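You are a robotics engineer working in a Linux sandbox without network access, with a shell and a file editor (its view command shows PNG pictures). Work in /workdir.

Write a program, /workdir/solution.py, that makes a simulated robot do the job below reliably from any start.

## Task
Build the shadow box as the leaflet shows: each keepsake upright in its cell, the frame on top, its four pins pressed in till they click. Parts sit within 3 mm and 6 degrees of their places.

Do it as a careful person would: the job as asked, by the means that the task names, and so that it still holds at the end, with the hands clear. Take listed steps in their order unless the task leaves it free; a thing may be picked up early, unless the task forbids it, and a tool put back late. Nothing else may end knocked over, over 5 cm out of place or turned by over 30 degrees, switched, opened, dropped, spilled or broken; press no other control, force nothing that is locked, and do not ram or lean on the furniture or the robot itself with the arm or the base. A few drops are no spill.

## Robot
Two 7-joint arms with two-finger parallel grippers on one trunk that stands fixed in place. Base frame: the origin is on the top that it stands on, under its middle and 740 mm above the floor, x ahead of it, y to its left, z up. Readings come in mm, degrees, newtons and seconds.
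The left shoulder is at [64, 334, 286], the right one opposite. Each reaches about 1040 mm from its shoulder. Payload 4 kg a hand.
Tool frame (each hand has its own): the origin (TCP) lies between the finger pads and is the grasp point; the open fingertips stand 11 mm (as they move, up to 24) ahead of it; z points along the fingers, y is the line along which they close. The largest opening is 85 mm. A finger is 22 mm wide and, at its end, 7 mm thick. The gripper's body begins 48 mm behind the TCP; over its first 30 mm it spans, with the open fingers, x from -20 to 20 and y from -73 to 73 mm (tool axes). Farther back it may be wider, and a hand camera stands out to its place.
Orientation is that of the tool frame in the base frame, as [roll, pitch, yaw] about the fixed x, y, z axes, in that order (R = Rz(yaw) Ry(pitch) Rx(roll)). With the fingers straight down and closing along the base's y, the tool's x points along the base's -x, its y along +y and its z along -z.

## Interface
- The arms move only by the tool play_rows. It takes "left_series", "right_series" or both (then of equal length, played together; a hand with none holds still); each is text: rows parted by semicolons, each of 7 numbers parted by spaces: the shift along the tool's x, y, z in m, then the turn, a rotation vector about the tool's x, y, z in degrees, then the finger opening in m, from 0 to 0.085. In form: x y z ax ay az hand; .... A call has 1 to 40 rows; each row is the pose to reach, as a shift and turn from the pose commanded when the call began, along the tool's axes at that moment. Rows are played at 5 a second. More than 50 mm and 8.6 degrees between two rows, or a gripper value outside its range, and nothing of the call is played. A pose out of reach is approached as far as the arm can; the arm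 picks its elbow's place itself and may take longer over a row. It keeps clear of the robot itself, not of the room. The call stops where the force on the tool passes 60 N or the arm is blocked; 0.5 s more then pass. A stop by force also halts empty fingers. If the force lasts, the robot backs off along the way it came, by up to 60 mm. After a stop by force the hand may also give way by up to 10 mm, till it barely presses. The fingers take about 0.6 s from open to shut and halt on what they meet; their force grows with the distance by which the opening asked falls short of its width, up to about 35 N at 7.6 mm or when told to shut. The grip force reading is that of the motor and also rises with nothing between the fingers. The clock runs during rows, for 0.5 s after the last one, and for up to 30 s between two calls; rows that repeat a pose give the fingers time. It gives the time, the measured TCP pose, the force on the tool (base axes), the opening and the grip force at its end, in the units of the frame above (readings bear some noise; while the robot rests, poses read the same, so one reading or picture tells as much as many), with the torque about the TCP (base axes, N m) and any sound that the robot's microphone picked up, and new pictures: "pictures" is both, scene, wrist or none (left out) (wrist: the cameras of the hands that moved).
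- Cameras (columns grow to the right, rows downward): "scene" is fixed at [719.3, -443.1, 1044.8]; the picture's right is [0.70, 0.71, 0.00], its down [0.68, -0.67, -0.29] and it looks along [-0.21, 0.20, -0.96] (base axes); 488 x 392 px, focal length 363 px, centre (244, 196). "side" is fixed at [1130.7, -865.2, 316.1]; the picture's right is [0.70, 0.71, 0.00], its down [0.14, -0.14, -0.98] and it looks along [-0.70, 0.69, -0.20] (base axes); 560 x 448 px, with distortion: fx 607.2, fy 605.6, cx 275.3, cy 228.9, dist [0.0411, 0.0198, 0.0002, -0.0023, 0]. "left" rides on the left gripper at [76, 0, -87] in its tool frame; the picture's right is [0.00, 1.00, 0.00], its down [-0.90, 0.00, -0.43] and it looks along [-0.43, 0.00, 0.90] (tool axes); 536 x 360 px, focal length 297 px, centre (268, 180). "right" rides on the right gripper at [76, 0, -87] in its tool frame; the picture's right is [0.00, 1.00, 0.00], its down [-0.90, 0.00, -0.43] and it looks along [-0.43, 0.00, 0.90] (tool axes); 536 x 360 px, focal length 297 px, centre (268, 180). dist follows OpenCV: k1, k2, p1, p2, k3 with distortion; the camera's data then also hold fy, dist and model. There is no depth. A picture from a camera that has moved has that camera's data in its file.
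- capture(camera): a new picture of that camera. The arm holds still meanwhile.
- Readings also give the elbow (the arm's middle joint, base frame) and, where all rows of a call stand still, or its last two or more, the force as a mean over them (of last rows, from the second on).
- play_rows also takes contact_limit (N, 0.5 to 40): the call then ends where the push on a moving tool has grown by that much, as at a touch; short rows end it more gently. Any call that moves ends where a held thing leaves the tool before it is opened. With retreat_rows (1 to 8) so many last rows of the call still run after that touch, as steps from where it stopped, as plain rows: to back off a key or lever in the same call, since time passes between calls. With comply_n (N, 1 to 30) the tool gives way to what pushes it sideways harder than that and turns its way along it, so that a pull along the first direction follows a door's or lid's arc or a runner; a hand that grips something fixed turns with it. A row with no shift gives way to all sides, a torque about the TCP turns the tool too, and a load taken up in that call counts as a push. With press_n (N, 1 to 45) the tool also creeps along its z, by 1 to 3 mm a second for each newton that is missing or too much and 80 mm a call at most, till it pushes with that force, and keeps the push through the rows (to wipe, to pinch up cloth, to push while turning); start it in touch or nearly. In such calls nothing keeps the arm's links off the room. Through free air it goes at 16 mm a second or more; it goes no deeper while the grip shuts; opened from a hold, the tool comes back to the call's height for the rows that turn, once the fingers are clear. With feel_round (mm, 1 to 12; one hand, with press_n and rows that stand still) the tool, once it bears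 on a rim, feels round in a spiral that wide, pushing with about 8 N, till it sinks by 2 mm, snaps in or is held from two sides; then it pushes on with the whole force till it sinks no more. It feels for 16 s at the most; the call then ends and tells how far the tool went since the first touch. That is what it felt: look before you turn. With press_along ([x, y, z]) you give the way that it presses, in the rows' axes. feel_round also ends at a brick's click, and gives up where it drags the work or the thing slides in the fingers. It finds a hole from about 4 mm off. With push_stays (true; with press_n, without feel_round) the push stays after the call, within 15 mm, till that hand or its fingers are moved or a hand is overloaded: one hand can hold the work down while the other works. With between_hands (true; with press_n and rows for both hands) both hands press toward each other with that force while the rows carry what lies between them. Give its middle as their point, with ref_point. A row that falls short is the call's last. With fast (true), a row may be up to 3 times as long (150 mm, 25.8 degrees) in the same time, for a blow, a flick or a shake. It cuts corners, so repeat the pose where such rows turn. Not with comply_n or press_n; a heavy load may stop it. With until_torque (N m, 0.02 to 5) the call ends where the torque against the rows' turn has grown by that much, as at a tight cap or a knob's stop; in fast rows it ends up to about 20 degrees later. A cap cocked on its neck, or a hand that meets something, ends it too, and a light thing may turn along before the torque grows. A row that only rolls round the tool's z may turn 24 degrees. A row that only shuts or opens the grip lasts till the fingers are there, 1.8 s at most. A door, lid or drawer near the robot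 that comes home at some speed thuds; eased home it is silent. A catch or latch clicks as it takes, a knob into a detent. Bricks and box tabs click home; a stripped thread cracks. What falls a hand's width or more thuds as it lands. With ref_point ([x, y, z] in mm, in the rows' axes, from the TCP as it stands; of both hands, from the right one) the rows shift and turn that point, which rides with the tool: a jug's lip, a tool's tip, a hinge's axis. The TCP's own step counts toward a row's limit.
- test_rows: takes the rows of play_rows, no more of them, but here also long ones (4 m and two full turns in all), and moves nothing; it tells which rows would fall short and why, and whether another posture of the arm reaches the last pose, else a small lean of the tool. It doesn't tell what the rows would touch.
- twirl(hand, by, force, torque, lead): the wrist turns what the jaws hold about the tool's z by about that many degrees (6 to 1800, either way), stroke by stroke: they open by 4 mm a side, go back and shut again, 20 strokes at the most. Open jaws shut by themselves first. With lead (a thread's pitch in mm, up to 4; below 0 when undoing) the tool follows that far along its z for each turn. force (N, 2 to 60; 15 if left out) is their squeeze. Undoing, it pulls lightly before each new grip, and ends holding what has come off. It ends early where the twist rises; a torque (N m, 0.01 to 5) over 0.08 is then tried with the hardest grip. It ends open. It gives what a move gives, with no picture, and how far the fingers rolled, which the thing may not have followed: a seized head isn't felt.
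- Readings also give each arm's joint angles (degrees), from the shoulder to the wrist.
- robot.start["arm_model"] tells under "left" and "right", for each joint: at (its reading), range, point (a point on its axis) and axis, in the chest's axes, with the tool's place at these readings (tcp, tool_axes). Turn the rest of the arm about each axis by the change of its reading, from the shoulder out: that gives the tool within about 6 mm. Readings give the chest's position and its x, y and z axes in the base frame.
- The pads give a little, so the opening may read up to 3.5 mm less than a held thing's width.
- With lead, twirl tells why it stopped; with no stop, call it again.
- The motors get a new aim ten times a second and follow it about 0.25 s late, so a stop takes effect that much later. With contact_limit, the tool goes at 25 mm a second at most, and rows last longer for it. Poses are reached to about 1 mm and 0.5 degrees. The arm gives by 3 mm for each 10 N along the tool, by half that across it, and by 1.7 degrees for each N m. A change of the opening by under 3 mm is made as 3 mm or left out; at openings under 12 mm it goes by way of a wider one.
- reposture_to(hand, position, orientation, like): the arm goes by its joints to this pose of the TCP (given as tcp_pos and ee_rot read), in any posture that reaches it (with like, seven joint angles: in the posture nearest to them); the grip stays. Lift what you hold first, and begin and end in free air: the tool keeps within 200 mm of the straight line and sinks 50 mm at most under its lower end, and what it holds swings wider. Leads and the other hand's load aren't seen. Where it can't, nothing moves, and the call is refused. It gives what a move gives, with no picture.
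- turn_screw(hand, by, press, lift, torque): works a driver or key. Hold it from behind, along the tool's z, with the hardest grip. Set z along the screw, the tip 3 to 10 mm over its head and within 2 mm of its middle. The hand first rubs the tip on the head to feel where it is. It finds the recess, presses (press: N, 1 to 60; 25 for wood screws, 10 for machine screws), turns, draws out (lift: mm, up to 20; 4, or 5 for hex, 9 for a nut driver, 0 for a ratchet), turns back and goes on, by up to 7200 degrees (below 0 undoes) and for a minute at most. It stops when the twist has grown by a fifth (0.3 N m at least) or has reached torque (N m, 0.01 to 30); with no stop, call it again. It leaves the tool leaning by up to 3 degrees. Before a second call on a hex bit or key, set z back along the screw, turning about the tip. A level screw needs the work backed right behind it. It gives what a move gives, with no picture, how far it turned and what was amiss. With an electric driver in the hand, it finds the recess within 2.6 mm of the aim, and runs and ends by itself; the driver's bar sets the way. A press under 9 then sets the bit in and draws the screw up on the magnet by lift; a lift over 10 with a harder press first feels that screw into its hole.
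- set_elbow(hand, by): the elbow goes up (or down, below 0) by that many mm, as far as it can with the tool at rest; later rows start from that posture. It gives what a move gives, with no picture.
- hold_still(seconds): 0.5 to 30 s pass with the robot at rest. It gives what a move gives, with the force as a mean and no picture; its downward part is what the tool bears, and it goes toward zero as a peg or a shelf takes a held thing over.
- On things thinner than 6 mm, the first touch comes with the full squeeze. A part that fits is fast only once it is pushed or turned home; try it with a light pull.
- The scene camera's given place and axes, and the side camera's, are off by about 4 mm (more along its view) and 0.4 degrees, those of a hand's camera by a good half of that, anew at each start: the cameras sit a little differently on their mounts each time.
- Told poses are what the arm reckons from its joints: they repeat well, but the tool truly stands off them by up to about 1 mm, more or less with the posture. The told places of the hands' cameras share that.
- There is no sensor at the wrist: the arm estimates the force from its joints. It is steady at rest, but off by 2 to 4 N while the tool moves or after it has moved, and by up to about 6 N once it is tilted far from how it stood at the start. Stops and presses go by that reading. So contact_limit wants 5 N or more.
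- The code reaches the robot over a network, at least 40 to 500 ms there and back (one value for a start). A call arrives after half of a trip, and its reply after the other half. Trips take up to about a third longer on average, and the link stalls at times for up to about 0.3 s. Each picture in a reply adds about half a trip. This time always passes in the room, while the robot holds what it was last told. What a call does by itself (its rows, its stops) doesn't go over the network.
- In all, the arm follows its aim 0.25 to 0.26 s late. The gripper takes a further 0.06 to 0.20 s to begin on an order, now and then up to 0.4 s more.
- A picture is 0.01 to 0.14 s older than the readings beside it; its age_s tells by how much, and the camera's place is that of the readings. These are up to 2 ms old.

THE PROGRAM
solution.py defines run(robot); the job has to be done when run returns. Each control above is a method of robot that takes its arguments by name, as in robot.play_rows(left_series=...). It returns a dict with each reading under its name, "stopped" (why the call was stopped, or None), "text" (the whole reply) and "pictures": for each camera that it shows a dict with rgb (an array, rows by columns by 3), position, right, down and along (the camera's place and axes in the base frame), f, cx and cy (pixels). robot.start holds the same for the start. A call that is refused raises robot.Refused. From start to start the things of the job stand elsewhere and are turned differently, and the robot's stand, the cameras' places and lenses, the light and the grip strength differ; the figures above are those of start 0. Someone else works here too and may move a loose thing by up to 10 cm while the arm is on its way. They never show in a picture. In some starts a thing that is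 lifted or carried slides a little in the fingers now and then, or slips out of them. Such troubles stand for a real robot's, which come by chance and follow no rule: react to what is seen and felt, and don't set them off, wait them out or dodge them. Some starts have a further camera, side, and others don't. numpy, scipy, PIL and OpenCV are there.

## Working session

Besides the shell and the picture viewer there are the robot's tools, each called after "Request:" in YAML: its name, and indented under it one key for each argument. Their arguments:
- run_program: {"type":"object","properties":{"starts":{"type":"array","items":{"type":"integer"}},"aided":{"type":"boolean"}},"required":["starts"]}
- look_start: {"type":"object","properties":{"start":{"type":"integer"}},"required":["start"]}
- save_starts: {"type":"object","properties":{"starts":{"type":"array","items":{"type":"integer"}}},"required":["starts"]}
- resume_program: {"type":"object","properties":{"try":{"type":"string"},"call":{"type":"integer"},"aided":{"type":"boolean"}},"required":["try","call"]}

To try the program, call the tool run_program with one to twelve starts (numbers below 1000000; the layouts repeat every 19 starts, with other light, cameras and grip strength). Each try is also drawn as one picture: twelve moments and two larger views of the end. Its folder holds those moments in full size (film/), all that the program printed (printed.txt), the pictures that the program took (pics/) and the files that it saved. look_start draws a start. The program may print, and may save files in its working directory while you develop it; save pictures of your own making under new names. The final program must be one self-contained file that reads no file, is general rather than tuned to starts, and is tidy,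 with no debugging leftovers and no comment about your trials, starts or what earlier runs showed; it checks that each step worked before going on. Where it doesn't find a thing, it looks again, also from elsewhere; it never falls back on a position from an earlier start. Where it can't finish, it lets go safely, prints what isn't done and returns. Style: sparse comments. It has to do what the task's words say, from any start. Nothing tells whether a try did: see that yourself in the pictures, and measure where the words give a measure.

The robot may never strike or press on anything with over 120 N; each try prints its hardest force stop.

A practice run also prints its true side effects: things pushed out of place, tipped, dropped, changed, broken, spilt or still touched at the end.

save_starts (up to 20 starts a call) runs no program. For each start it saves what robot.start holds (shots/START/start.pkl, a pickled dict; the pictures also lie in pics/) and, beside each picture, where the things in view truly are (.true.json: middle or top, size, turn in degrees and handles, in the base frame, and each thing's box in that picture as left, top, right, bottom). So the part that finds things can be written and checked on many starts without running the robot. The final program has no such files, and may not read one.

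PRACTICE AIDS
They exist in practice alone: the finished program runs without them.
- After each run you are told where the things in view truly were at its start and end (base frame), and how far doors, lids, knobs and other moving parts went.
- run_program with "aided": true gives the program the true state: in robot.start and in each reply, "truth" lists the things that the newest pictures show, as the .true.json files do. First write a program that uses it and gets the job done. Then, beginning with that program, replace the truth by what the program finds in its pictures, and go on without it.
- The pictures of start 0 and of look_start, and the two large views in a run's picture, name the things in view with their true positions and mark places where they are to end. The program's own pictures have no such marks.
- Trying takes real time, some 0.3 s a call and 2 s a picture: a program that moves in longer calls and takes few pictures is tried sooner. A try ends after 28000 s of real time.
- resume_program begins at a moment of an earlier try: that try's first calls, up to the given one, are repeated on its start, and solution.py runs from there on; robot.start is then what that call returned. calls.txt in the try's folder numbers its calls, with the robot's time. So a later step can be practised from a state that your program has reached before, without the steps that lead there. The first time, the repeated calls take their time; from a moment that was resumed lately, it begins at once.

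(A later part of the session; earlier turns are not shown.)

```bash
cd /workdir && sed -n 1,190p src/f_job.py && sed -n 650,682p src/f_job.py
```

```text
# ---------------------------------------------------------------- the job

class Job(Bench):

    def __init__(self, robot):
        super().__init__(robot)
        self.rack, self.lengthwise = None, 0.
        self.pressed = self.laid = 0

    def steps(self):
        return [("finding the case", self.begin),
                ("setting up the left camera", partial(self.calibrate, self.left)),
                ("setting up the right camera", partial(self.calibrate, self.right)),
                ("finding the kit", self.survey),
                *(("a long divider", partial(self.fit_divider, LONG, shift(0, y))) for y in (GROOVE_Y, -GROOVE_Y)),
                *(("a short divider", partial(self.fit_divider, SHORT, shift(x) @ turn(z=90))) for x in (GROOVE_X, -GROOVE_X)),
                *(("the " + tile.name, partial(self.fit_tile, tile, cell)) for tile, cell in zip(TILES, CELLS)),
                ("the frame", self.fit_frame),
                *(("a pin", self.fit_pin) for _ in HOLES)]

    def begin(self):
        self.left.move(at_height(self.left.aim, 380))
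        self.left.reposture(PARKED["left"])
        self.right.reposture(READY["right"])
        self.working = self.right
        self.find_case()
        self.find_board([self.views[0], self.views[1]])

    def survey(self):
        list(self.scan([k for k in range(4) if k not in self.views]))
        self.find_board([self.views[0], self.views[1]])
        racks = search(RACK, [self.views[2], self.views[3]], BENCH, RACK_TOP - 8, 2., range(-90, 90, 3))
        self.rack = np.median([T[:3, 3] for T in racks], 0)
        log('rack', self.rack)

    # ---- dividers

    def find_dividers(self, length):
        """Lengths and poses of those that stand in the rack; it looks on till it sees one of this length."""
        standing = []
        for yaw, distance in ((270, 220), (90, 220), (270, 320), (90, 320)):
            view = self.look_at(self.rack, distance, [yaw], -3, 150)
            self.mask(view, self.rack)
            standing += [(n, T) for n, T in standing_dividers(view, around(shift(*self.rack), distance / 2))
                         if not covers(Box(self.case, 99, 87), T[:3, 3])]
            log('dividers', [(n, info(T)) for n, T in standing])
            if any(n == length for n, _ in standing):
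                break
        return standing

    def take_standing(self, length, T, grasp):
        """Tells where the divider stood."""
        arm = self.working
        T = min((T @ turn(z=a) for a in (0, 180)), key=lambda T: self.effort(arm, T @ grasp))
        arm.travel(raised(T @ grasp, 30), self.carry, 18)
        fit = Fit(Divider(length, 18), [arm.look()], T, [1, 2, .1, .1, .1, 1])
        log('  seen', between(T, fit.pose), fit.share, fit.count)
        if fit.share < 0.35:
            raise Setback("it is no longer where it was")
        self.take(fit.pose @ grasp, 3, 15, bulky=True)
        arm.move(raised(arm.aim, 14), stride=6)
        return fit.pose

    def find_fallen(self, part):
        def without_frame(view):
            for body in FRAME.bodies if frame.score > 0.4 else ():
                view.hide(apply(frame.pose, body), margin=1)
            return view

        frame = FRAME.spot(next(self.scan([3])), BENCH, [27])
        for view in chain([self.views[3]], self.scan((2, 0))):
            fits = part.spot([without_frame(view)], BENCH, (3, 15, 39))
            log('fallen', [(info(fit.pose), round(float(fit.score), 2)) for fit in fits[:4]])
            for T in [fit.pose for fit in fits[:2] if fit.score > 0.25]:
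                views = [without_frame(self.look_at(T[:3, 3], 210, yaw_of(T) + np.add(side, (0, -20, 20)), 0, 150))
                         for side in (90, -90)]
                fit = part.spot(views, around(T, 140), (3, 9, 15, 23, 31, 39))[0]
                log('  close', info(fit.pose), fit.score)
                if fit.score > 0.5:
                    return part.right_way_up(views, fit.pose)
        raise Setback("it is not to be seen")

    def take_fallen(self, length, standing, grasp):
        """The right hand lifts the divider by its edges and passes it to the left, which takes it by its faces."""
        left, right, part = self.left, self.right, Fallen(length)
        T, aloft = self.find_fallen(part), shift(540, -80, 220) @ turn(52)
        others, options = [Box(P, n / 2, 3.5) for n, P in standing], []
        for pinch in part.grasps:
            goals = [T @ pinch.pose, aloft @ pinch.pose]
            cost = pinch.cost + 3 * self.clash(goals[0], 34, others) + sum(self.effort(right, goal) for goal in goals)
            options.append((cost, right, pinch, goals))
        pinch, goals = self.choose(options)
        right.travel(raised(goals[0], 25), self.carry, 34)
        self.take(goals[0], 26, 8, squeeze=6, bulky=True)
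        right.travel(goals[1], self.carry)
        taking = right.at @ inv(pinch.pose) @ part.upright @ grasp
        left.travel(taking @ shift(z=-45), 0, 22)
        if not (left.move(taking, stride=5, contact_limit=8) and left.grip(0) > 1.5):
            st(left, 'not passed')
            left.grip(22)
            left.move(taking @ shift(z=-45))
            left.travel(PARKED["left"], exactly=False)
            raise Setback("it was not passed to the left hand")
        st(left, 'passed')
        right.grip(40)
        right.move(right.aim @ shift(z=-60))
        self.source, left.bulky, right.bulky = self.case @ shift(0, 81, 26) @ grasp, True, False
        self.use(left)

    def fit_divider(self, length, slot):
        grasp = shift(length / 2 - 75, 0, -11) @ pointing(180, 20) @ shift(z=-fingertip(3))
        self.use(self.right)
        standing = self.find_dividers(length)
        home = next((self.take_standing(length, T, grasp) for n, T in standing if n == length), None)
        if home is None:
            self.take_fallen(length, standing, grasp)
        arm, held = self.working, inv(grasp)
        slot = min((slot @ turn(z=a) for a in (0, 180)),
                   key=lambda S: self.effort(arm, self.case @ S @ grasp) + abs(between(arm.aim @ held, self.case @ S)[5]) / 180)
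        near, far = (pose(slot[:3, 3] * k, slot[:3, :3]) for k in (3.16, -3.16))
        wall = near if self.effort(arm, self.case @ near @ grasp) < self.effort(arm, self.case @ far @ grasp) + 2 else far
        try:
            for attempt in range(8):
                held = self.hover(slot @ shift(-5, 7, 32), self.square_up(held, wall), Divider(length))
                if self.lower_divider(self.case @ slot @ shift(self.lengthwise), 30, held, (-1) ** attempt):
                    return self.release(16)
            raise Setback("it does not go into its grooves")
        except Setback:
            for side in (1, -1, 1) if arm.holds() and home is not None else ():
                arm.travel(raised(home, 20) @ inv(held), self.carry)
                if self.lower_divider(at_height(home, RACK_TOP - 18), 8, held, side):
                    self.release(16)
                    break
            raise

    def square_up(self, held, wall):
        """Presses the divider flat on a wall of the case, as it may have slid or turned in the fingers."""
        arm = self.working
        self.hover(wall @ shift(z=26 + 18), held)
        if arm.move(self.case @ wall @ shift(z=26 - 12) @ inv(held), stride=3, contact_limit=12):
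            raise Setback("it does not come down on the case")
        st(arm, 'on wall %.1f' % ((arm.at @ held)[2, 3] - RIM - 26))
        pressed = raised(arm.aim, -4)
        arm.play([pressed @ shift(z=18) @ turn(y=a) @ shift(z=-18) for a in (0, 2.4, 2.4, -2, -2, 1.5, 1.5, -1, -1, .5, 0, 0)])
        st(arm, 'rocked %.1f' % ((arm.at @ held)[2, 3] - RIM - 26))
        arm.play([raised(arm.at, -0.7)] * 2)
        st(arm, 'eased %.1f' % ((arm.at @ held)[2, 3] - RIM - 26))
        held = inv(arm.at) @ levelled(arm.at @ held, RIM + 26)
        arm.move(raised(arm.aim, 7), stride=4)
        return held

    def lower_divider(self, slot, depth, held, side):
        """Rolled, one bottom edge finds both grooves and draws the loose case into line. False if it came back up."""
        def tool(across, height, roll=0, along=0):
            return slot @ shift(along, side * across, height) @ turn(-side * roll) @ shift(0, -side * 1.5, 26) @ inv(held)

        def caught():
            """1 or -1 where that end bears on the rim and tips the hand, else 0."""
            pitch = between(arm.aim, arm.at)[4]
            return np.copysign(1, pitch) * (arm.at[2, 3] - arm.aim[2, 3] + 2 * abs(pitch) > 1.4)

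        def short_by():
            return (arm.at @ held)[2, 3] - (slot[2, 3] + 26 - depth)

        arm = self.working
        arm.move(tool(-0.3, 2, 14))
        arm.through([tool(0.3, -1.5, 14), tool(3, -2.2, 14), tool(3, -2.6, 7), tool(2.6, -3.6)], 0.8, 1.5)
        st(arm, 'entered')
        if end := caught():
            self.lengthwise = np.clip(self.lengthwise - end, -2.5, 2.5)
            slot = slot @ shift(-2 * end)
            arm.through([tool(1.5, -3.2), tool(1.5, -3.2, 0, -end), tool(2.6, -3.6)], 0.6, 1.5)
            st(arm, 'entered again')
        if not caught():
            arm.through([tool(1.9, -6)], 0.8, 1.5)
            arm.move(tool(1.9, -depth - 1.5), stride=2, contact_limit=8)
            if 1 < short_by() < 5:
                arm.move(tool(1.9, -depth - 2.5), stride=1, contact_limit=14)
            st(arm, 'down %.1f' % short_by())
            if short_by() < 1.5:
                return True
        arm.move(at_height(arm.aim, self.carry), stride=4)
        return False

    # ---- tiles

    def best_of(self, fits):
        """Score and pose of a tile's best match; it counts less if it floats, or where a close look found nothing."""
                self.laid += 1
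                fit.stance, fit.pose = "lying", lying(apply(end, (0, 0, 5.5)), heading_of(end))
                self.loose.insert(0, fit)
        raise Setback("it cannot be brought to a hole")


def succeeds(robot, name, task):
    try:
        task()
        return True
    except (Setback, robot.Refused, ValueError, cv2.error) as setback:
        print(f"{name}: {setback}")
        log('SETBACK', name, setback, '' if isinstance(setback, Setback) else 'BUG ' + traceback.format_exc())
        return False


def work(job, steps):
    robot, failures = job.robot, 0
    while steps and failures < 8:
        log('STEP', steps[0][0], job.working.reply['time'])
        if succeeds(robot, *steps[0]):
            steps, failures, job.failed, job.planned, job.false = steps[1:], 0, [], [], []
            checkpoint(job, len(steps))
        else:
            failures += 1
            succeeds(robot, "clearing the hand", job.recover)
    succeeds(robot, "raising the hand", job.rest)
    print("Not done: " + ", ".join(name for name, _ in steps) if steps else "The shadow box is built.")


def run(robot):
    job = Job(robot)
    work(job, job.steps())
```

```bash
cd /workdir && cat src/e_bench.py
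```

```text
# ---------------------------------------------------------------- the bench

STATIONS = [("right", READY["right"], 85), ("right", READY["right"], 0),
            ("right", shift(560, -180, 330) @ pointing(180, 20), 85),
            ("right", shift(750, -180, 330) @ pointing(180, 20), 85),
            ("left", shift(260, -60, 310) @ pointing(90, 20), 85),
            ("left", shift(260, 100, 330) @ pointing(90, 20), 85)]
Box = namedtuple("Box", "top x y")


def around(T, by):
    return T[0, 3] - by, T[0, 3] + by, T[1, 3] - by, T[1, 3] + by


def covers(box, point):
    return (np.abs(apply(inv(box.top), point)[:2]) < (box.x, box.y)).all()


class Bench:
    """The two arms, what they have seen, and where the case stands."""

    def __init__(self, robot):
        self.robot = robot
        self.left, self.right = Arm(robot, "left"), Arm(robot, "right")
        self.working = self.right
        self.posts = np.array([self.left.chain.points[0, :2], self.right.chain.points[0, :2], (0, 0)])
        self.views = {}
        self.case = self.board = self.source = None
        self.top, self.height, self.carry = CASE, RIM, 92.
        self.pinned, self.loose = [], []
        self.planned, self.failed, self.false = [], [], []

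    def use(self, arm):
        """Only one arm is over the bench at a time, and it begins untwisted."""
        if arm is not self.working:
            self.rest()
            self.working.reposture(PARKED[self.working.side])
            self.working = arm
            arm.reposture(READY[arm.side])
        elif abs(arm.q[2]) > 60:
            log('  reposture', arm.side, arm.q)
            self.rest()
            arm.reposture(READY[arm.side])

    # ---- room to move

    def boxes(self):
        """The board, its bar, the case and the frame's rails: the middle of the top, half length and half width."""
        rails = [Box(at_height(self.case, self.height) @ shift(x, y), width / 2, height / 2)
                 for x, y, width, height in (FRAME.rails if self.top is FRAME else ())]
        return [Box(self.board, 125, 142), Box(self.board @ shift(0, 122.5, BAR_TOP - BOARD_TOP), 100, 12),
                Box(self.case, 99, 87)] + rails

    def level(self, point):
        return max([0] + [box.top[2, 3] for box in self.boxes() if covers(box, point)])

    def clash(self, T, opening, others=()):
        """How deep the open fingers would reach into what stands about."""
        corners = apply(T, finger_corners(opening))
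        depth = 0.
        for top, x, y in chain(self.boxes(), others):
            p = apply(inv(top), corners)
            depth = max(depth, np.min([x + 1 - np.abs(p[:, 0]), y + 1 - np.abs(p[:, 1]), -p[:, 2]], 0).max())
        return depth

    def effort(self, arm, T):
        """Strain, and nearness of the hand to the robot's posts, the bench, what borders it and the pins that are in."""
        guards = apply(T, GUARD[:, :3])
        gaps = norm(guards[:, None, :2] - self.posts, axis=2) - GUARD[:, 3:] - 52
        gap = (gaps + np.maximum(guards[:, 2:] - 380, 0)).min()
        centres, radii = guards[:len(HAND)], HAND[:, 3]
        low = 50 - (centres[:, 2] - radii).min()
        back = (centres[:, 1] + radii - 0.5 * centres[:, 2])[centres[:, 0] + radii > 240].max(initial=0)
        beyond = (centres[:, 0] + radii - 850)[centres[:, 2] - radii < 220].max(initial=0)
        heads = min([30] + [(norm(centres - apply(self.case, (*HOLES[k], 20)), axis=1) - radii).min() for k in self.pinned])
        if gap < 0 or low > 25 or heads < 16:
            return np.inf
        return arm.chain.strain(T) + max(0, 20 - gap) / 6 + max(0, low) / 4 + back / 10 + beyond / 20 + (30 - heads) / 6

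    def transfers(self, T, takes, ends, extra=lambda tool: 0):
        """Options for a thing at T: the cheapest takes (cost, arm, grasp), each with its cheapest ends (cost, pose)."""
        options, takes = [], sorted((take for take in takes if take[0] < np.inf), key=lambda take: take[0])
        for cost, arm, grasp in chain(*([take for take in takes if take[1] is arm][:8] for arm in (self.right, self.left))):
            tools = [P @ grasp.pose for _, P in ends]
            costs = [cost + end[0] + self.effort(arm, tool) + extra(tool) for end, tool in zip(ends, tools)]
            options += [(costs[k], arm, grasp, [T @ grasp.pose, tools[k]]) for k in np.argsort(costs)[:4]]
        return options

    def choose(self, options):
        """Of options (cost, arm, grasp, goals), the cheapest that the robot can reach; what has failed costs more."""
        def price(option):
            return option[0] + 3 * sum(norm(between(T, goal)) < 14 for T, goal in product(self.failed, option[3]))

        options = sorted((option for option in options if option[0] < np.inf), key=price)
        self.planned = options[0][3][:1] if options else []
        for arm in dict.fromkeys(option[1] for option in options):
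            self.use(arm)
            best, least = None, np.inf
            for option in [option for option in options if option[1] is arm][:40]:
                grasp, goals = option[2:]
                cost = price(option) + (arm.detour(goals, self.carry, grasp.width + 8) if price(option) < least else 0)
                if cost < least:
                    best, least = (grasp, goals), cost
            if best:
                log('  plan', arm.side, least, best[0].cost, best[0].width)
                self.planned = best[1][:2]
                return best
        raise Setback("it is out of reach")

    # ---- looking

    def scan(self, order=range(len(STATIONS))):
        """Fresh views of the bench, from one place after another."""
        for k in order:
            side, station, opening = STATIONS[k]
            arm = getattr(self, side)
            self.use(arm)
            arm.travel(station, self.carry + 60, exactly=False)
            arm.grip(opening)
            self.views[k] = arm.look()
            if k == 0 and self.board is not None:
                self.find_board([self.views[k]])
            yield self.views[k]

    def hidden(self, point, eye):
        return any(self.level(p) > p[2] for p in point + np.arange(3, 45, 3)[:, None] * unit(eye - point))

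    def vantage(self, arm, point, distance, yaws, lean, row):
        """A pose with a clear sight of the point, swung about it as far as the arm's reach asks."""
        x, y = unit(point[:2] - arm.chain.points[0, :2])
        best, least = None, np.inf
        for swing in (0, -8, 8, -16, 16, -24, 24, -32, 32):
            for yaw in yaws if abs(swing) / 10 < least else ():
                T = arm.camera_on(point, distance, turn(-y * swing, x * swing) @ pointing(yaw, lean), row)
                cost = self.effort(arm, T) + abs(swing) / 10 + norm(between(arm.aim, T)[3:]) / 200
                cost += self.clash(raised(T, -14), 85) if T[2, 3] < 90 else 0
                if cost < least and cost + 2 * (hidden := self.hidden(point, apply(T, arm.mount[:3, 3]))) < least:
                    best, least = T, cost + 2 * hidden
        if best is None:
            raise Setback("its place cannot be looked at")
        return best

    def look_at(self, point, distance, yaws=range(0, 360, 30), lean=20, row=130, opening=85):
        arm = self.working
        arm.travel(self.vantage(arm, point, distance, yaws, lean, row), self.carry, opening, exactly=False)
        return arm.look()

    def mask(self, view, point, behind=True):
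        """Hides the bar and the case in a view of a point beside them; if asked, also where they stand behind it."""
        for top, x, y in self.boxes()[1:3]:
            p, eye = apply(inv(top), [point, view.pose[:3, 3]])[:, :2]
            outside = np.abs(p) > (x, y)
            if outside.any() and (behind or not (outside & (eye * np.sign(p) > (x, y))).any()):
                view.hide(apply(top, prism(rectangle(2 * x, 2 * y), 10 - top[2, 3], 0)), margin=1)

    def bare_spots(self, view, radius):
        """A few places on the board with so much bare wood round them, or as much as there is."""
        grid = area_grid((-125, 125, -142, 110), 2.)
        points = apply(self.board, lifted(grid.reshape(-1, 2), 0))
        colours, seen = view.colours(points)
        bare = (alike(colours, np.median(colours[seen], 0), 1.3) > 0.5) & seen
        room = 2 * distance_transform_edt(np.pad(bare.reshape(grid.shape[:2]), 1))[1:-1, 1:-1].ravel()
        spots = []
        for point in sorted(points[room >= min(radius, room.max() - 2)], key=lambda p: -p[0] - 0.3 * p[1]):
            if len(spots) < 4 and all(norm(point - spot) > 40 for spot in spots):
                spots.append(point)
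        return spots

    def find_case(self):
        for _ in self.scan():
            if len(self.views) >= 4:
                views = list(self.views.values())
                fits = [Fit(CASE, views, guess, [9, 9, 1, .05, .05, 4])
                        for guess in search(CASE, views, BENCH, RIM, 3., range(-45, 135, 2), 5)]
                best = max(fits, key=lambda f: f.count)
                log('case', info(best.pose), best.share)
                if best.share > 0.4:
                    self.case = levelled(best.pose, RIM)
                    return
        raise Setback("it is not to be seen")

    def find_board(self, views):
        guesses = search(BOARD, views, BENCH, BOARD_TOP, 3., range(-44, 45, 2))
        best = max((Fit(BOARD, views, guess, [9, 9, .1, .05, .05, 4]) for guess in guesses), key=lambda f: f.count)
        log('board', info(best.pose), best.share, best.count)
        if best.share > 0.5 or self.board is None:
            self.board = levelled(best.pose, BOARD_TOP)

    def calibrate(self, arm):
        self.use(arm)
        ahead = 180 + arm.chain.bearing(self.case @ DOWN)
        self.look_at_case(260, [ahead])
        views = [self.look_at(self.case[:3, 3], distance, [ahead + yaw], lean, 140)
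                 for yaw, lean, distance in ((0, 10, 240), (80, 0, 220), (-80, 0, 220), (20, -15, 200))]
        case = levelled(calibrate(arm, CASE, views, levelled(self.case, RIM)), RIM)
        fits = [Fit(CASE, [view], case, [2, 2, 1, .05, .05, 1], (4, 2)) for view in views]
        log('calibrated', info(case), between(np.eye(4), arm.correction), [(round(float(f.share), 2), round(apart(f.pose, case), 2)) for f in fits])
        if any(fit.share < 0.6 or apart(fit.pose, case) > 1.5 for fit in fits):
            arm.correction = np.eye(4)
            raise Setback("the views of the case do not agree")
        self.case, arm.gain = case, arm.gain * CASE.balance(views, case)

    def see_case(self, view, within=0):
        """Follows the case in this view, or searches for it within that many mm. False if too little of it shows."""
        for k in self.pinned:
            view.hide(apply(self.case, prism(disc(8, *HOLES[k]), 10, 36)))
        fit = Fit(self.top, [view], levelled(self.case, self.height), [3, 3, 0.7, .05, .05, 2])
        if within and fit.share < 0.8:
            yaws = yaw_of(self.case) + np.arange(-60, 61, 2)
            for guess in search(self.top, [view], around(self.case, within), self.height, 2., yaws, 3):
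                other = Fit(self.top, [view], guess, [5, 5, 0.7, .05, .05, 3])
                fit = other if other.count > 1.15 * fit.count else fit
        log('  case moved', between(self.case, raised(fit.pose, RIM - self.height))[[0, 1, 2, 5]], fit.share, fit.count, fit.doubt[[0, 1, 5]])
        if fit.share < 0.7 or fit.count < (80 if within else 25) or fit.doubt[:2].max() > 0.5:
            return False
        self.case = raised(fit.pose, RIM - self.height)
        return True

    def regain_case(self, view, hidden=lambda view: None):
        """Finds the case anew in wider views than this one."""
        for distance, swing in ((270, 0), (340, 0), (400, 0), (340, 50), (340, -50)):
            yaw = yaw_of(view.tool @ DOWN) + swing
            wide = self.look_at(self.case[:3, 3], distance, [yaw, yaw - 60, yaw + 60], 15, 110, None)
            hidden(wide)
            if self.see_case(wide, 240):
                return
        raise Setback("the case is not to be seen")

    def look_at_case(self, distance, yaws=range(0, 360, 30)):
        view = self.look_at(self.case[:3, 3], distance, yaws, 15, 140)
        if not self.see_case(view):
            self.regain_case(view)
            view = self.look_at(self.case[:3, 3], distance, yaws, 15, 140)
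        return view

    # ---- handling

    def play_both(self, left, right):
        """Rows for both hands; the shorter list waits at its last pose. True if all were played."""
        ways, series = {self.left: left, self.right: right}, {}
        for arm, way in ways.items():
            series |= arm.rows([(T, arm.opening) for T in way + way[-1:] * (max(len(left), len(right)) - len(way))])
        reply = self.robot.play_rows(**series)
        for arm, way in ways.items():
            arm.read(reply)
            arm.aim = arm.at if reply["stopped"] else way[-1]
        return not reply["stopped"]

    def take(self, goal, width, play, squeeze=9., bulky=False, least=None):
        """Down round a thing of this width, with so much play, and up with it. A brittle one is first squared by a light touch."""
        arm = self.working
        arm.move(raised(goal, 22), width + play, stride=6)
        if not arm.move(goal, stride=4, contact_limit=8):
            st(arm, 'in the way')
            if norm(between(arm.at, goal)) > 4:
                raise Setback("something is in the way of the fingers")
        for opening in (width + 2.2, width - 1, width + 2.2) if squeeze < 3 else ():
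            arm.grip(opening)
        found = arm.grip(width - squeeze)
        st(arm, 'gripped')
        if not (arm.holds() and (least or max(width - 4.5, width / 2)) < found < width + 2):
            raise Setback("it was not gripped")
        self.source, gripped, arm.bulky = arm.aim, arm.at, bulky
        if not (arm.rise(arm.aim[2, 3] + 16, 4) and arm.holds()):
            raise Setback("it did not come up")
        return gripped

    def hover(self, place, held=np.eye(4), part=None, check=None):
        """Brings a held part to a place in the case's axes, sees both at once, and tells its pose in the hand."""
        def hide_part(view):
            for body in part.bodies if part else ():
                view.hide(apply(view.tool @ held, body))

        arm, steady = self.working, False
        for _ in range(5):
            before, goal = self.case, self.case @ place @ inv(held)
            arm.travel(goal, self.carry if apart(goal, arm.aim) > 70 else 0)
            view = arm.look()
            if part:
                fit = part.in_hand(view, held)
                log('  in hand', between(view.tool @ held, fit.pose), fit.share, fit.count, arm.width)
                if fit.share < 0.4:
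                    raise Setback("it does not sit in the fingers as it should")
                held = inv(view.tool) @ fit.pose
            hide_part(view)
            if not ((check and check(view)) or self.see_case(view) or steady):
                self.regain_case(view, hide_part)
                steady = norm(between(before, self.case)) < 2
            elif norm(between(before, self.case)) < 4:
                return held
        raise Setback("the case does not stay in sight")

    def release(self, opening):
        arm = self.working
        arm.grip(opening)
        self.source, arm.bulky = None, False
        arm.rise(max(arm.aim[2, 3] + 25, 80), 6)

    def lay(self, goal):
        arm = self.working
        arm.travel(raised(goal, 14), self.carry)
        arm.move(goal, stride=2, contact_limit=6)
        st(arm, 'laid')
        self.release(arm.width + 8)

    def recover(self):
        """Puts back what is still held, clears the hand and forgets where the loose things were."""
        arm = self.working
        st(arm, 'recover')
        self.views, self.loose = {}, []
        self.failed, self.planned = self.failed + self.planned[:1 if self.source is None else 2], []
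        if self.source is not None and arm.holds():
            if apart(arm.aim, self.source) > 5:
                arm.travel(raised(self.source, 16), self.carry)
            arm.move(self.source, stride=2, contact_limit=6)
        self.release(max(arm.width + 5, arm.opening))

    def rest(self):
        self.working.travel(READY[self.working.side], self.carry + 60, exactly=False)
```

```bash
cd /workdir && cat src/c_vision.py && cat src/a_geometry.py
```

```text
# ---------------------------------------------------------------- pictures

def camera_pose(picture):
    u, _, vt = np.linalg.svd(np.c_[picture["right"], picture["down"], picture["along"]])
    return pose(picture["position"], u @ vt)


def gripper_blocks(opening):
    """Convex blocks round the fingers, in the tool frame."""
    tip, gap = fingertip(opening), opening / 2
    blocks = []
    for s in (1, -1):
        blocks.append(prism(rectangle(24, 9, 0, s * (gap + 3.5)), tip - 39, tip + 0.5))
        blocks.append(np.vstack([lifted(rectangle(17, 12, 0, s * (gap + 7)), tip - 17),
                                 lifted(rectangle(30, 26, 0, s * (gap + 15)), tip - 45)]))
        blocks.append(np.vstack([lifted(rectangle(41, 18, 0, s * (gap + 6)), tip - 38),
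                                 lifted(rectangle(41, 70, 0, s * 40), -62)]))
    return blocks


class View:
    def __init__(self, picture, arm):
        self.rgb = picture["rgb"].astype(np.float32)
        self.f = picture["f"]
        self.centre = np.array([picture["cx"], picture["cy"]]) - 0.5
        self.told = camera_pose(picture)
        self.arm = arm
        self.free = np.zeros(self.rgb.shape[:2], np.uint8)
        self.free[3:-3, 3:-3] = 1
        self.tool = self.told @ inv(arm.mount)
        for block in gripper_blocks(arm.width):
            self.hide(apply(self.tool, block))

    @property
    def pose(self):
        return self.told @ self.arm.correction

    @property
    def gain(self):
        return self.arm.gain

    def colours(self, points):
        """Balanced colours at the points, and which of them are in sight."""
        uv = self.project(points)[None]
        return sample(self.rgb, uv)[0] * self.gain, sample(self.free, uv, cv2.INTER_NEAREST)[0] > 0

    def project(self, points):
        p = apply(inv(self.pose), points)
        return self.centre + self.f * p[..., :2] / np.maximum(p[..., 2:], 1)

    def point_at(self, uv, z):
        """Where the ray through a pixel meets the level z."""
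        eye, ray = self.pose[:3, 3], self.pose[:3, :3] @ np.r_[(uv - self.centre) / self.f, 1]
        return eye + ray * (z - eye[2]) / min(ray[2], -0.05)

    def hull(self, points):
        return cv2.convexHull(np.round(self.project(points)).clip(-9999, 9999).astype(np.int32))

    def hide(self, points, mask=None, margin=3):
        mask = self.free if mask is None else mask
        hull = self.hull(points)
        cv2.fillConvexPoly(mask, hull, 0)
        cv2.polylines(mask, [hull], True, 0, 2 * margin + 1)

    def overhead(self, image, grid, z):
        """The image as it would lie on the level z, and where it is known."""
        uv = self.project(np.dstack([grid, np.full(grid.shape[:2], z)]))
        return sample(image, uv), sample(self.free, uv, cv2.INTER_NEAREST) > 0


def sample(image, uv, how=cv2.INTER_LINEAR):
    if not uv.size:
        return np.zeros(uv.shape[:2] + image.shape[2:], image.dtype)
    uv = uv.astype(np.float32)
    return cv2.remap(image, uv[..., 0], uv[..., 1], how)


def alike(rgb, colour, spread=1.):
    """1 for the same colour, falling toward 0 sooner with hue than with brightness."""
    d = np.log(np.maximum(rgb, 0) + 12) - np.log(np.float32(colour) + 12)
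    level = d.mean(-1, keepdims=True)
    return np.exp(-(((d - level) ** 2).sum(-1) / 0.15 ** 2 + level[..., 0] ** 2 / 0.45 ** 2) / (2 * spread ** 2))


def inside(polygon, spacing=1., margin=0.7):
    grid = np.array(list(product(np.arange(-30, 30.1, spacing), repeat=2)))
    return grid[[cv2.pointPolygonTest(np.float32(polygon), tuple(p), True) > margin for p in grid]]


def edges_of(polygon, z, spacing, outward=1, margin=0.):
    """Rows of point, tangent and outward normal along the sides of an anticlockwise polygon."""
    rows = []
    for a, b in zip(polygon, np.roll(polygon, -1, 0)):
        length, (tx, ty) = norm(b - a), unit(b - a)
        n = max(1, int((length - 2 * margin) / spacing))
        for s in margin + (np.arange(n) + 0.5) / n * (length - 2 * margin):
            rows.append([a[0] + tx * s, a[1] + ty * s, z, tx, ty, 0, outward * ty, -outward * tx, 0])
    return np.array(rows)


def facing(edges, eye):
    """Whether the upright face below each edge shows from the eye."""
    return ((eye - edges[:, :3]) * edges[:, 6:]).sum(1) > 0


def sighted(points, block, eye):
    """The points as an eye that looks at the block sees them, in mm at the block's distance."""
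    ahead = block.mean(0) - eye
    right = unit(np.cross(ahead, [0.3, 0.9, 0.1]))
    p = (points - eye) @ np.c_[right, np.cross(unit(ahead), right), unit(ahead)]
    return np.float32(norm(ahead) * p[:, :2] / np.maximum(p[:, 2:], 1))


def beside(edges, block, eye):
    """Those edges that do not overlap the block as the eye sees them."""
    hull = cv2.convexHull(sighted(block, block, eye))
    return edges[[cv2.pointPolygonTest(hull, p.tolist(), True) < -0.8 for p in sighted(edges[:, :3], block, eye)]]


def silhouette(block, eye, spacing=2.5):
    """The outline of a convex block as the eye sees it, in rows like those of edges_of."""
    corners = block[cv2.convexHull(sighted(block, block, eye), returnPoints=False)[:, 0]]
    rows = []
    for a, b in zip(corners, np.roll(corners, -1, 0)):
        normal = unit(np.cross(b - a, a - eye))
        normal *= np.sign(normal @ (a - block.mean(0)))
        n = int(norm(np.cross(b - a, unit(a - eye))) / spacing + 0.7)
        n = max(n, 3) if n else 0
        rows += [[*(a + (b - a) * (k + 1) / (n + 1)), *unit(b - a), *normal] for k in range(n)]
    return np.reshape(rows, (-1, 9))


class Marks:
    """Where one picture shows the edges of a part, searched across each edge near pose T."""

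    def __init__(self, view, part, T, reach):
        self.view = view
        edges = part.outline(apply(inv(T), view.pose[:3, 3]), reach)
        free = view.free.copy()
        for block in part.blocks:
            view.hide(apply(T, block), free, 2)
        uv = view.project(apply(T, edges[:, :3]))
        along, outward = (view.project(apply(T, edges[:, :3] + 0.1 * edges[:, k:k + 3])) - uv for k in (3, 6))
        along = unit(along)
        across = along[:, ::-1] * [1, -1]
        across *= np.sign((across * outward).sum(1))[:, None]
        ends = uv[:, None] + across[:, None] * np.array([-1, 0, 1])[:, None] * min(reach, 3)
        seen = sample(free, ends, cv2.INTER_NEAREST).all(1)
        self.points, uv, along, self.across = edges[seen, :3], uv[seen], along[seen], across[seen]
        self.uv, self.strength = uv, np.zeros(len(uv))
        if not len(uv):
            return
        offsets = np.arange(-reach - 2.5, reach + 1.01, 0.25)
        line = uv[:, None] + offsets[:, None] * self.across[:, None]
        profile = sum(sample(view.rgb, line + s * along[:, None], cv2.INTER_CUBIC) for s in (-1, 0, 1)) / 3
        profile *= view.gain
        drop, offsets = part.edge(profile[:, :-12], profile[:, 6:-6], profile[:, 12:]), offsets[9:-3]
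        drop *= sample(free, line, cv2.INTER_NEAREST)[:, 9:-3]
        best = (drop * (1 - 0.3 * (offsets / reach) ** 2))[:, 1:-1].argmax(1) + 1
        a, b, c = (drop[np.arange(len(uv)), best + k] for k in (-1, 0, 1))
        found = offsets[best] + 0.25 * np.clip((a - c) / np.minimum(2 * (a - 2 * b + c), -1e-6), -1, 1)
        self.uv = uv + found[:, None] * self.across
        self.strength = np.clip(b / part.contrast - 0.5, 0, 1)

    def errors(self, T):
        """Misfit in pixels, and its slopes for a step of the part and for a step of the camera."""
        M = inv(self.view.pose) @ T
        p = apply(M, self.points)
        error = ((self.view.project(apply(T, self.points)) - self.uv) * self.across).sum(1)
        slope = np.c_[self.across, -(self.across * p[:, :2]).sum(1) / p[:, 2]] * self.view.f / p[:, 2:]
        own = slope @ M[:3, :3]
        return (error, np.c_[own, np.radians(np.cross(self.points, own))],
                -np.c_[slope, np.radians(np.cross(p, slope))])


PIXEL_NOISE = 0.5


def robust(error, strength, reach):
    return strength / (1 + (error / (0.25 * reach)) ** 2) / PIXEL_NOISE ** 2


class Fit:
    """Pose of a part that best matches its edges in the views; slack is how far each axis may give."""

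    def __init__(self, part, views, guess, slack, reaches=(8, 4, 2, 2)):
        T, stiffness = guess, np.diag(1 / np.square(slack))
        for reach in reaches:
            marks = [Marks(view, part, T, reach) for view in views]
            strength = np.concatenate([m.strength for m in marks])
            for _ in range(4):
                error, J = (np.concatenate(x) for x in zip(*(m.errors(T)[:2] for m in marks)))
                weighted = J.T * robust(error, strength, reach)
                H = weighted @ J + stiffness
                T = T @ step(np.linalg.solve(H, stiffness @ between(T, guess) - weighted @ error))
        self.pose, self.marks = T, marks
        self.points = np.concatenate([m.points for m in marks])
        self.matched = strength * (np.abs(error) < 0.8)
        self.count = self.matched.sum()
        self.share = self.count / max(len(error), 1)
        self.doubt = np.sqrt(np.diag(inv(H)))

    def share_where(self, chosen):
        return self.matched[chosen].sum() / max(chosen.sum(), 3)


def calibrate(arm, part, views, T):
    """Finds how the hand camera really sits, from views of one part that stands level."""
    slack = np.r_[20, 20, 0.5, 0.02, 0.02, 5, 3, 3, 3, 0.4, 0.4, 0.4, [0.3, 0.3, 0.3, 0.04, 0.04, 0.04] * len(views)]
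    stiffness, guess = np.diag(1 / slack ** 2), T
    for reach in (8, 4, 2, 2):
        marks = [Marks(view, part, T, reach) for view in views]
        for _ in range(4):
            H, g = stiffness.copy(), np.zeros(len(slack))
            g[:12] = stiffness[:12, :12] @ np.r_[between(T, guess), between(arm.correction, np.eye(4))]
            for k, m in enumerate(marks):
                error, of_part, of_camera = m.errors(T)
                J = np.zeros((len(error), len(slack)))
                J[:, :6], J[:, 6:12], J[:, 12 + 6 * k:18 + 6 * k] = of_part, of_camera, of_camera
                weighted = J.T * robust(error, m.strength, reach)
                H += weighted @ J
                g -= weighted @ error
            d = np.linalg.solve(H, g)
            T, arm.correction = T @ step(d[:6]), arm.correction @ step(d[6:12])
    return T


def area_grid(box, size):
    x0, x1, y0, y1 = box
    return np.dstack(np.meshgrid(np.arange(x0, x1, size), np.arange(y0, y1, size)))


def search(part, views, box, z, size, yaws, keep=3):
    """Level poses in the box at which the part's outline lies best on edges of its tone."""
    grid = area_grid(box, size)
    edges = part.outline(np.array([0, 0, 1e4]), 8)
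    total, known = np.zeros(grid.shape, np.float32), np.zeros(grid.shape[:2], np.float32)
    for view in views:
        tone, seen = view.overhead(part.tone(view.rgb * view.gain), grid, z)
        tone = cv2.GaussianBlur(tone, (0, 0), 0.8)
        slope = np.dstack([cv2.Sobel(tone, cv2.CV_32F, *d, scale=0.25) for d in ((1, 0), (0, 1))])
        seen = cv2.erode(seen.astype(np.uint8), np.ones((3, 3)))
        total += slope / (norm(slope, axis=2, keepdims=True) + part.contrast) * seen[..., None]
        known += seen
    total /= np.maximum(known, 1)[..., None]
    half = int(norm(edges[:, :2], axis=1).max() / size) + 2
    best, best_yaw = np.full(known.shape, -1.), np.zeros(known.shape)
    for yaw in yaws:
        R = turn(z=yaw)
        column, row = (np.round(apply(R, edges[:, :3])[:, :2] / size).astype(int) + half).T
        kernel = np.zeros((2 * half + 1, 2 * half + 1, 2), np.float32)
        np.add.at(kernel, (row, column), -apply(R, edges[:, 6:])[:, :2] / len(edges))
        score = sum(cv2.filter2D(total[..., k], -1, kernel[..., k], borderType=cv2.BORDER_CONSTANT) for k in (0, 1))
        best_yaw[score > best] = yaw
        best = np.maximum(best, score)
    found = []
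    for _ in range(keep):
        row, column = np.unravel_index(best.argmax(), best.shape)
        found.append(flat(*grid[row, column], z, best_yaw[row, column]))
        cv2.circle(best, (int(column), int(row)), int(12 / size), -1, -1)
    return found
"""Builds the shadow box: dividers, nine keepsake tiles, the glazed frame and its four pins.

Lengths are in mm, angles in degrees, poses are 4x4 matrices in the robot's base frame.
"""
import re
from collections import namedtuple
from functools import partial
from itertools import chain, islice, product

import cv2
import numpy as np
from numpy.linalg import inv, norm
from scipy.ndimage import distance_transform_edt, label, maximum_position
from scipy.spatial.transform import Rotation


class Setback(Exception):
    """Something went wrong that another try may mend."""


# ---------------------------------------------------------------- geometry

def pose(position=(0, 0, 0), axes=np.eye(3)):
    T = np.eye(4)
    T[:3, :3], T[:3, 3] = axes, position
    return T


def shift(x=0., y=0., z=0.):
    return pose((x, y, z))


def turn(x=0., y=0., z=0.):
    return pose(axes=Rotation.from_rotvec([x, y, z], degrees=True).as_matrix())


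def step(v):
    return shift(*v[:3]) @ turn(*v[3:6])


def between(A, B):
    """Shift and rotation vector that lead from pose A to pose B, in A's axes."""
    D = inv(A) @ B
    return np.r_[D[:3, 3], Rotation.from_matrix(D[:3, :3]).as_rotvec(degrees=True)]


def apply(T, points):
    return np.asarray(points, float) @ T[:3, :3].T + T[:3, 3]


def raised(T, by):
    return shift(z=by) @ T


def at_height(T, z):
    return raised(T, z - T[2, 3])


def flat(x, y, z, yaw):
    return shift(x, y, z) @ turn(z=yaw)


def yaw_of(T):
    return np.degrees(np.arctan2(T[1, 0] - T[0, 1], T[0, 0] + T[1, 1]))


def tilt_of(T):
    return np.degrees(np.arccos(np.clip(T[2, 2], -1, 1)))


def levelled(T, z):
    return flat(T[0, 3], T[1, 3], z, yaw_of(T))


def apart(A, B):
    return norm(A[:2, 3] - B[:2, 3])


def wrap(angle, period=360.):
    return (angle + period / 2) % period - period / 2


def unit(v):
    return v / np.maximum(norm(v, axis=-1, keepdims=True), 1e-9)


def rectangle(width, height, x=0., y=0.):
    return np.array([[-1, -1], [1, -1], [1, 1], [-1, 1]]) * [width / 2, height / 2] + [x, y]


def disc(radius, x=0., y=0., sides=16):
    a = np.arange(sides) * 2 * np.pi / sides
    return np.c_[x + radius * np.cos(a), y + radius * np.sin(a)]


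def lifted(polygon, z):
    return np.c_[polygon, np.full(len(polygon), z)]


def prism(polygon, low, high):
    return np.vstack([lifted(polygon, low), lifted(polygon, high)])


DOWN = np.diag([-1., 1., -1., 1.])


def pointing(yaw, lean=0.):
    """Fingers down, camera toward yaw + 180; a positive lean swings the fingers to the camera's side."""
    return turn(z=yaw) @ DOWN @ turn(y=lean)


def fingertip(opening):
    """How far the fingertips stand ahead of the TCP."""
    return 24.3 - 57.15 * (1 - np.sqrt(1 - ((opening - 12) / 114.3) ** 2))


def finger_corners(opening):
    """Points up the corners of both fingers, in the tool frame."""
    profile = ([(8, 7.5, 0), (8, 0, 0), (11, 0, 3), (11, 0, 20)] + [(11, 7.5, up) for up in range(3, 38, 2)]
               + [(7, 13, up) for up in np.arange(6.5, 38, 2)] + [(15, 33, 42), (20, 33, 70)])
    return np.array([(a * x, b * (opening / 2 + y), fingertip(opening) - up)
                     for (x, y, up), a, b in product(profile, (1, -1), (1, -1))])
```

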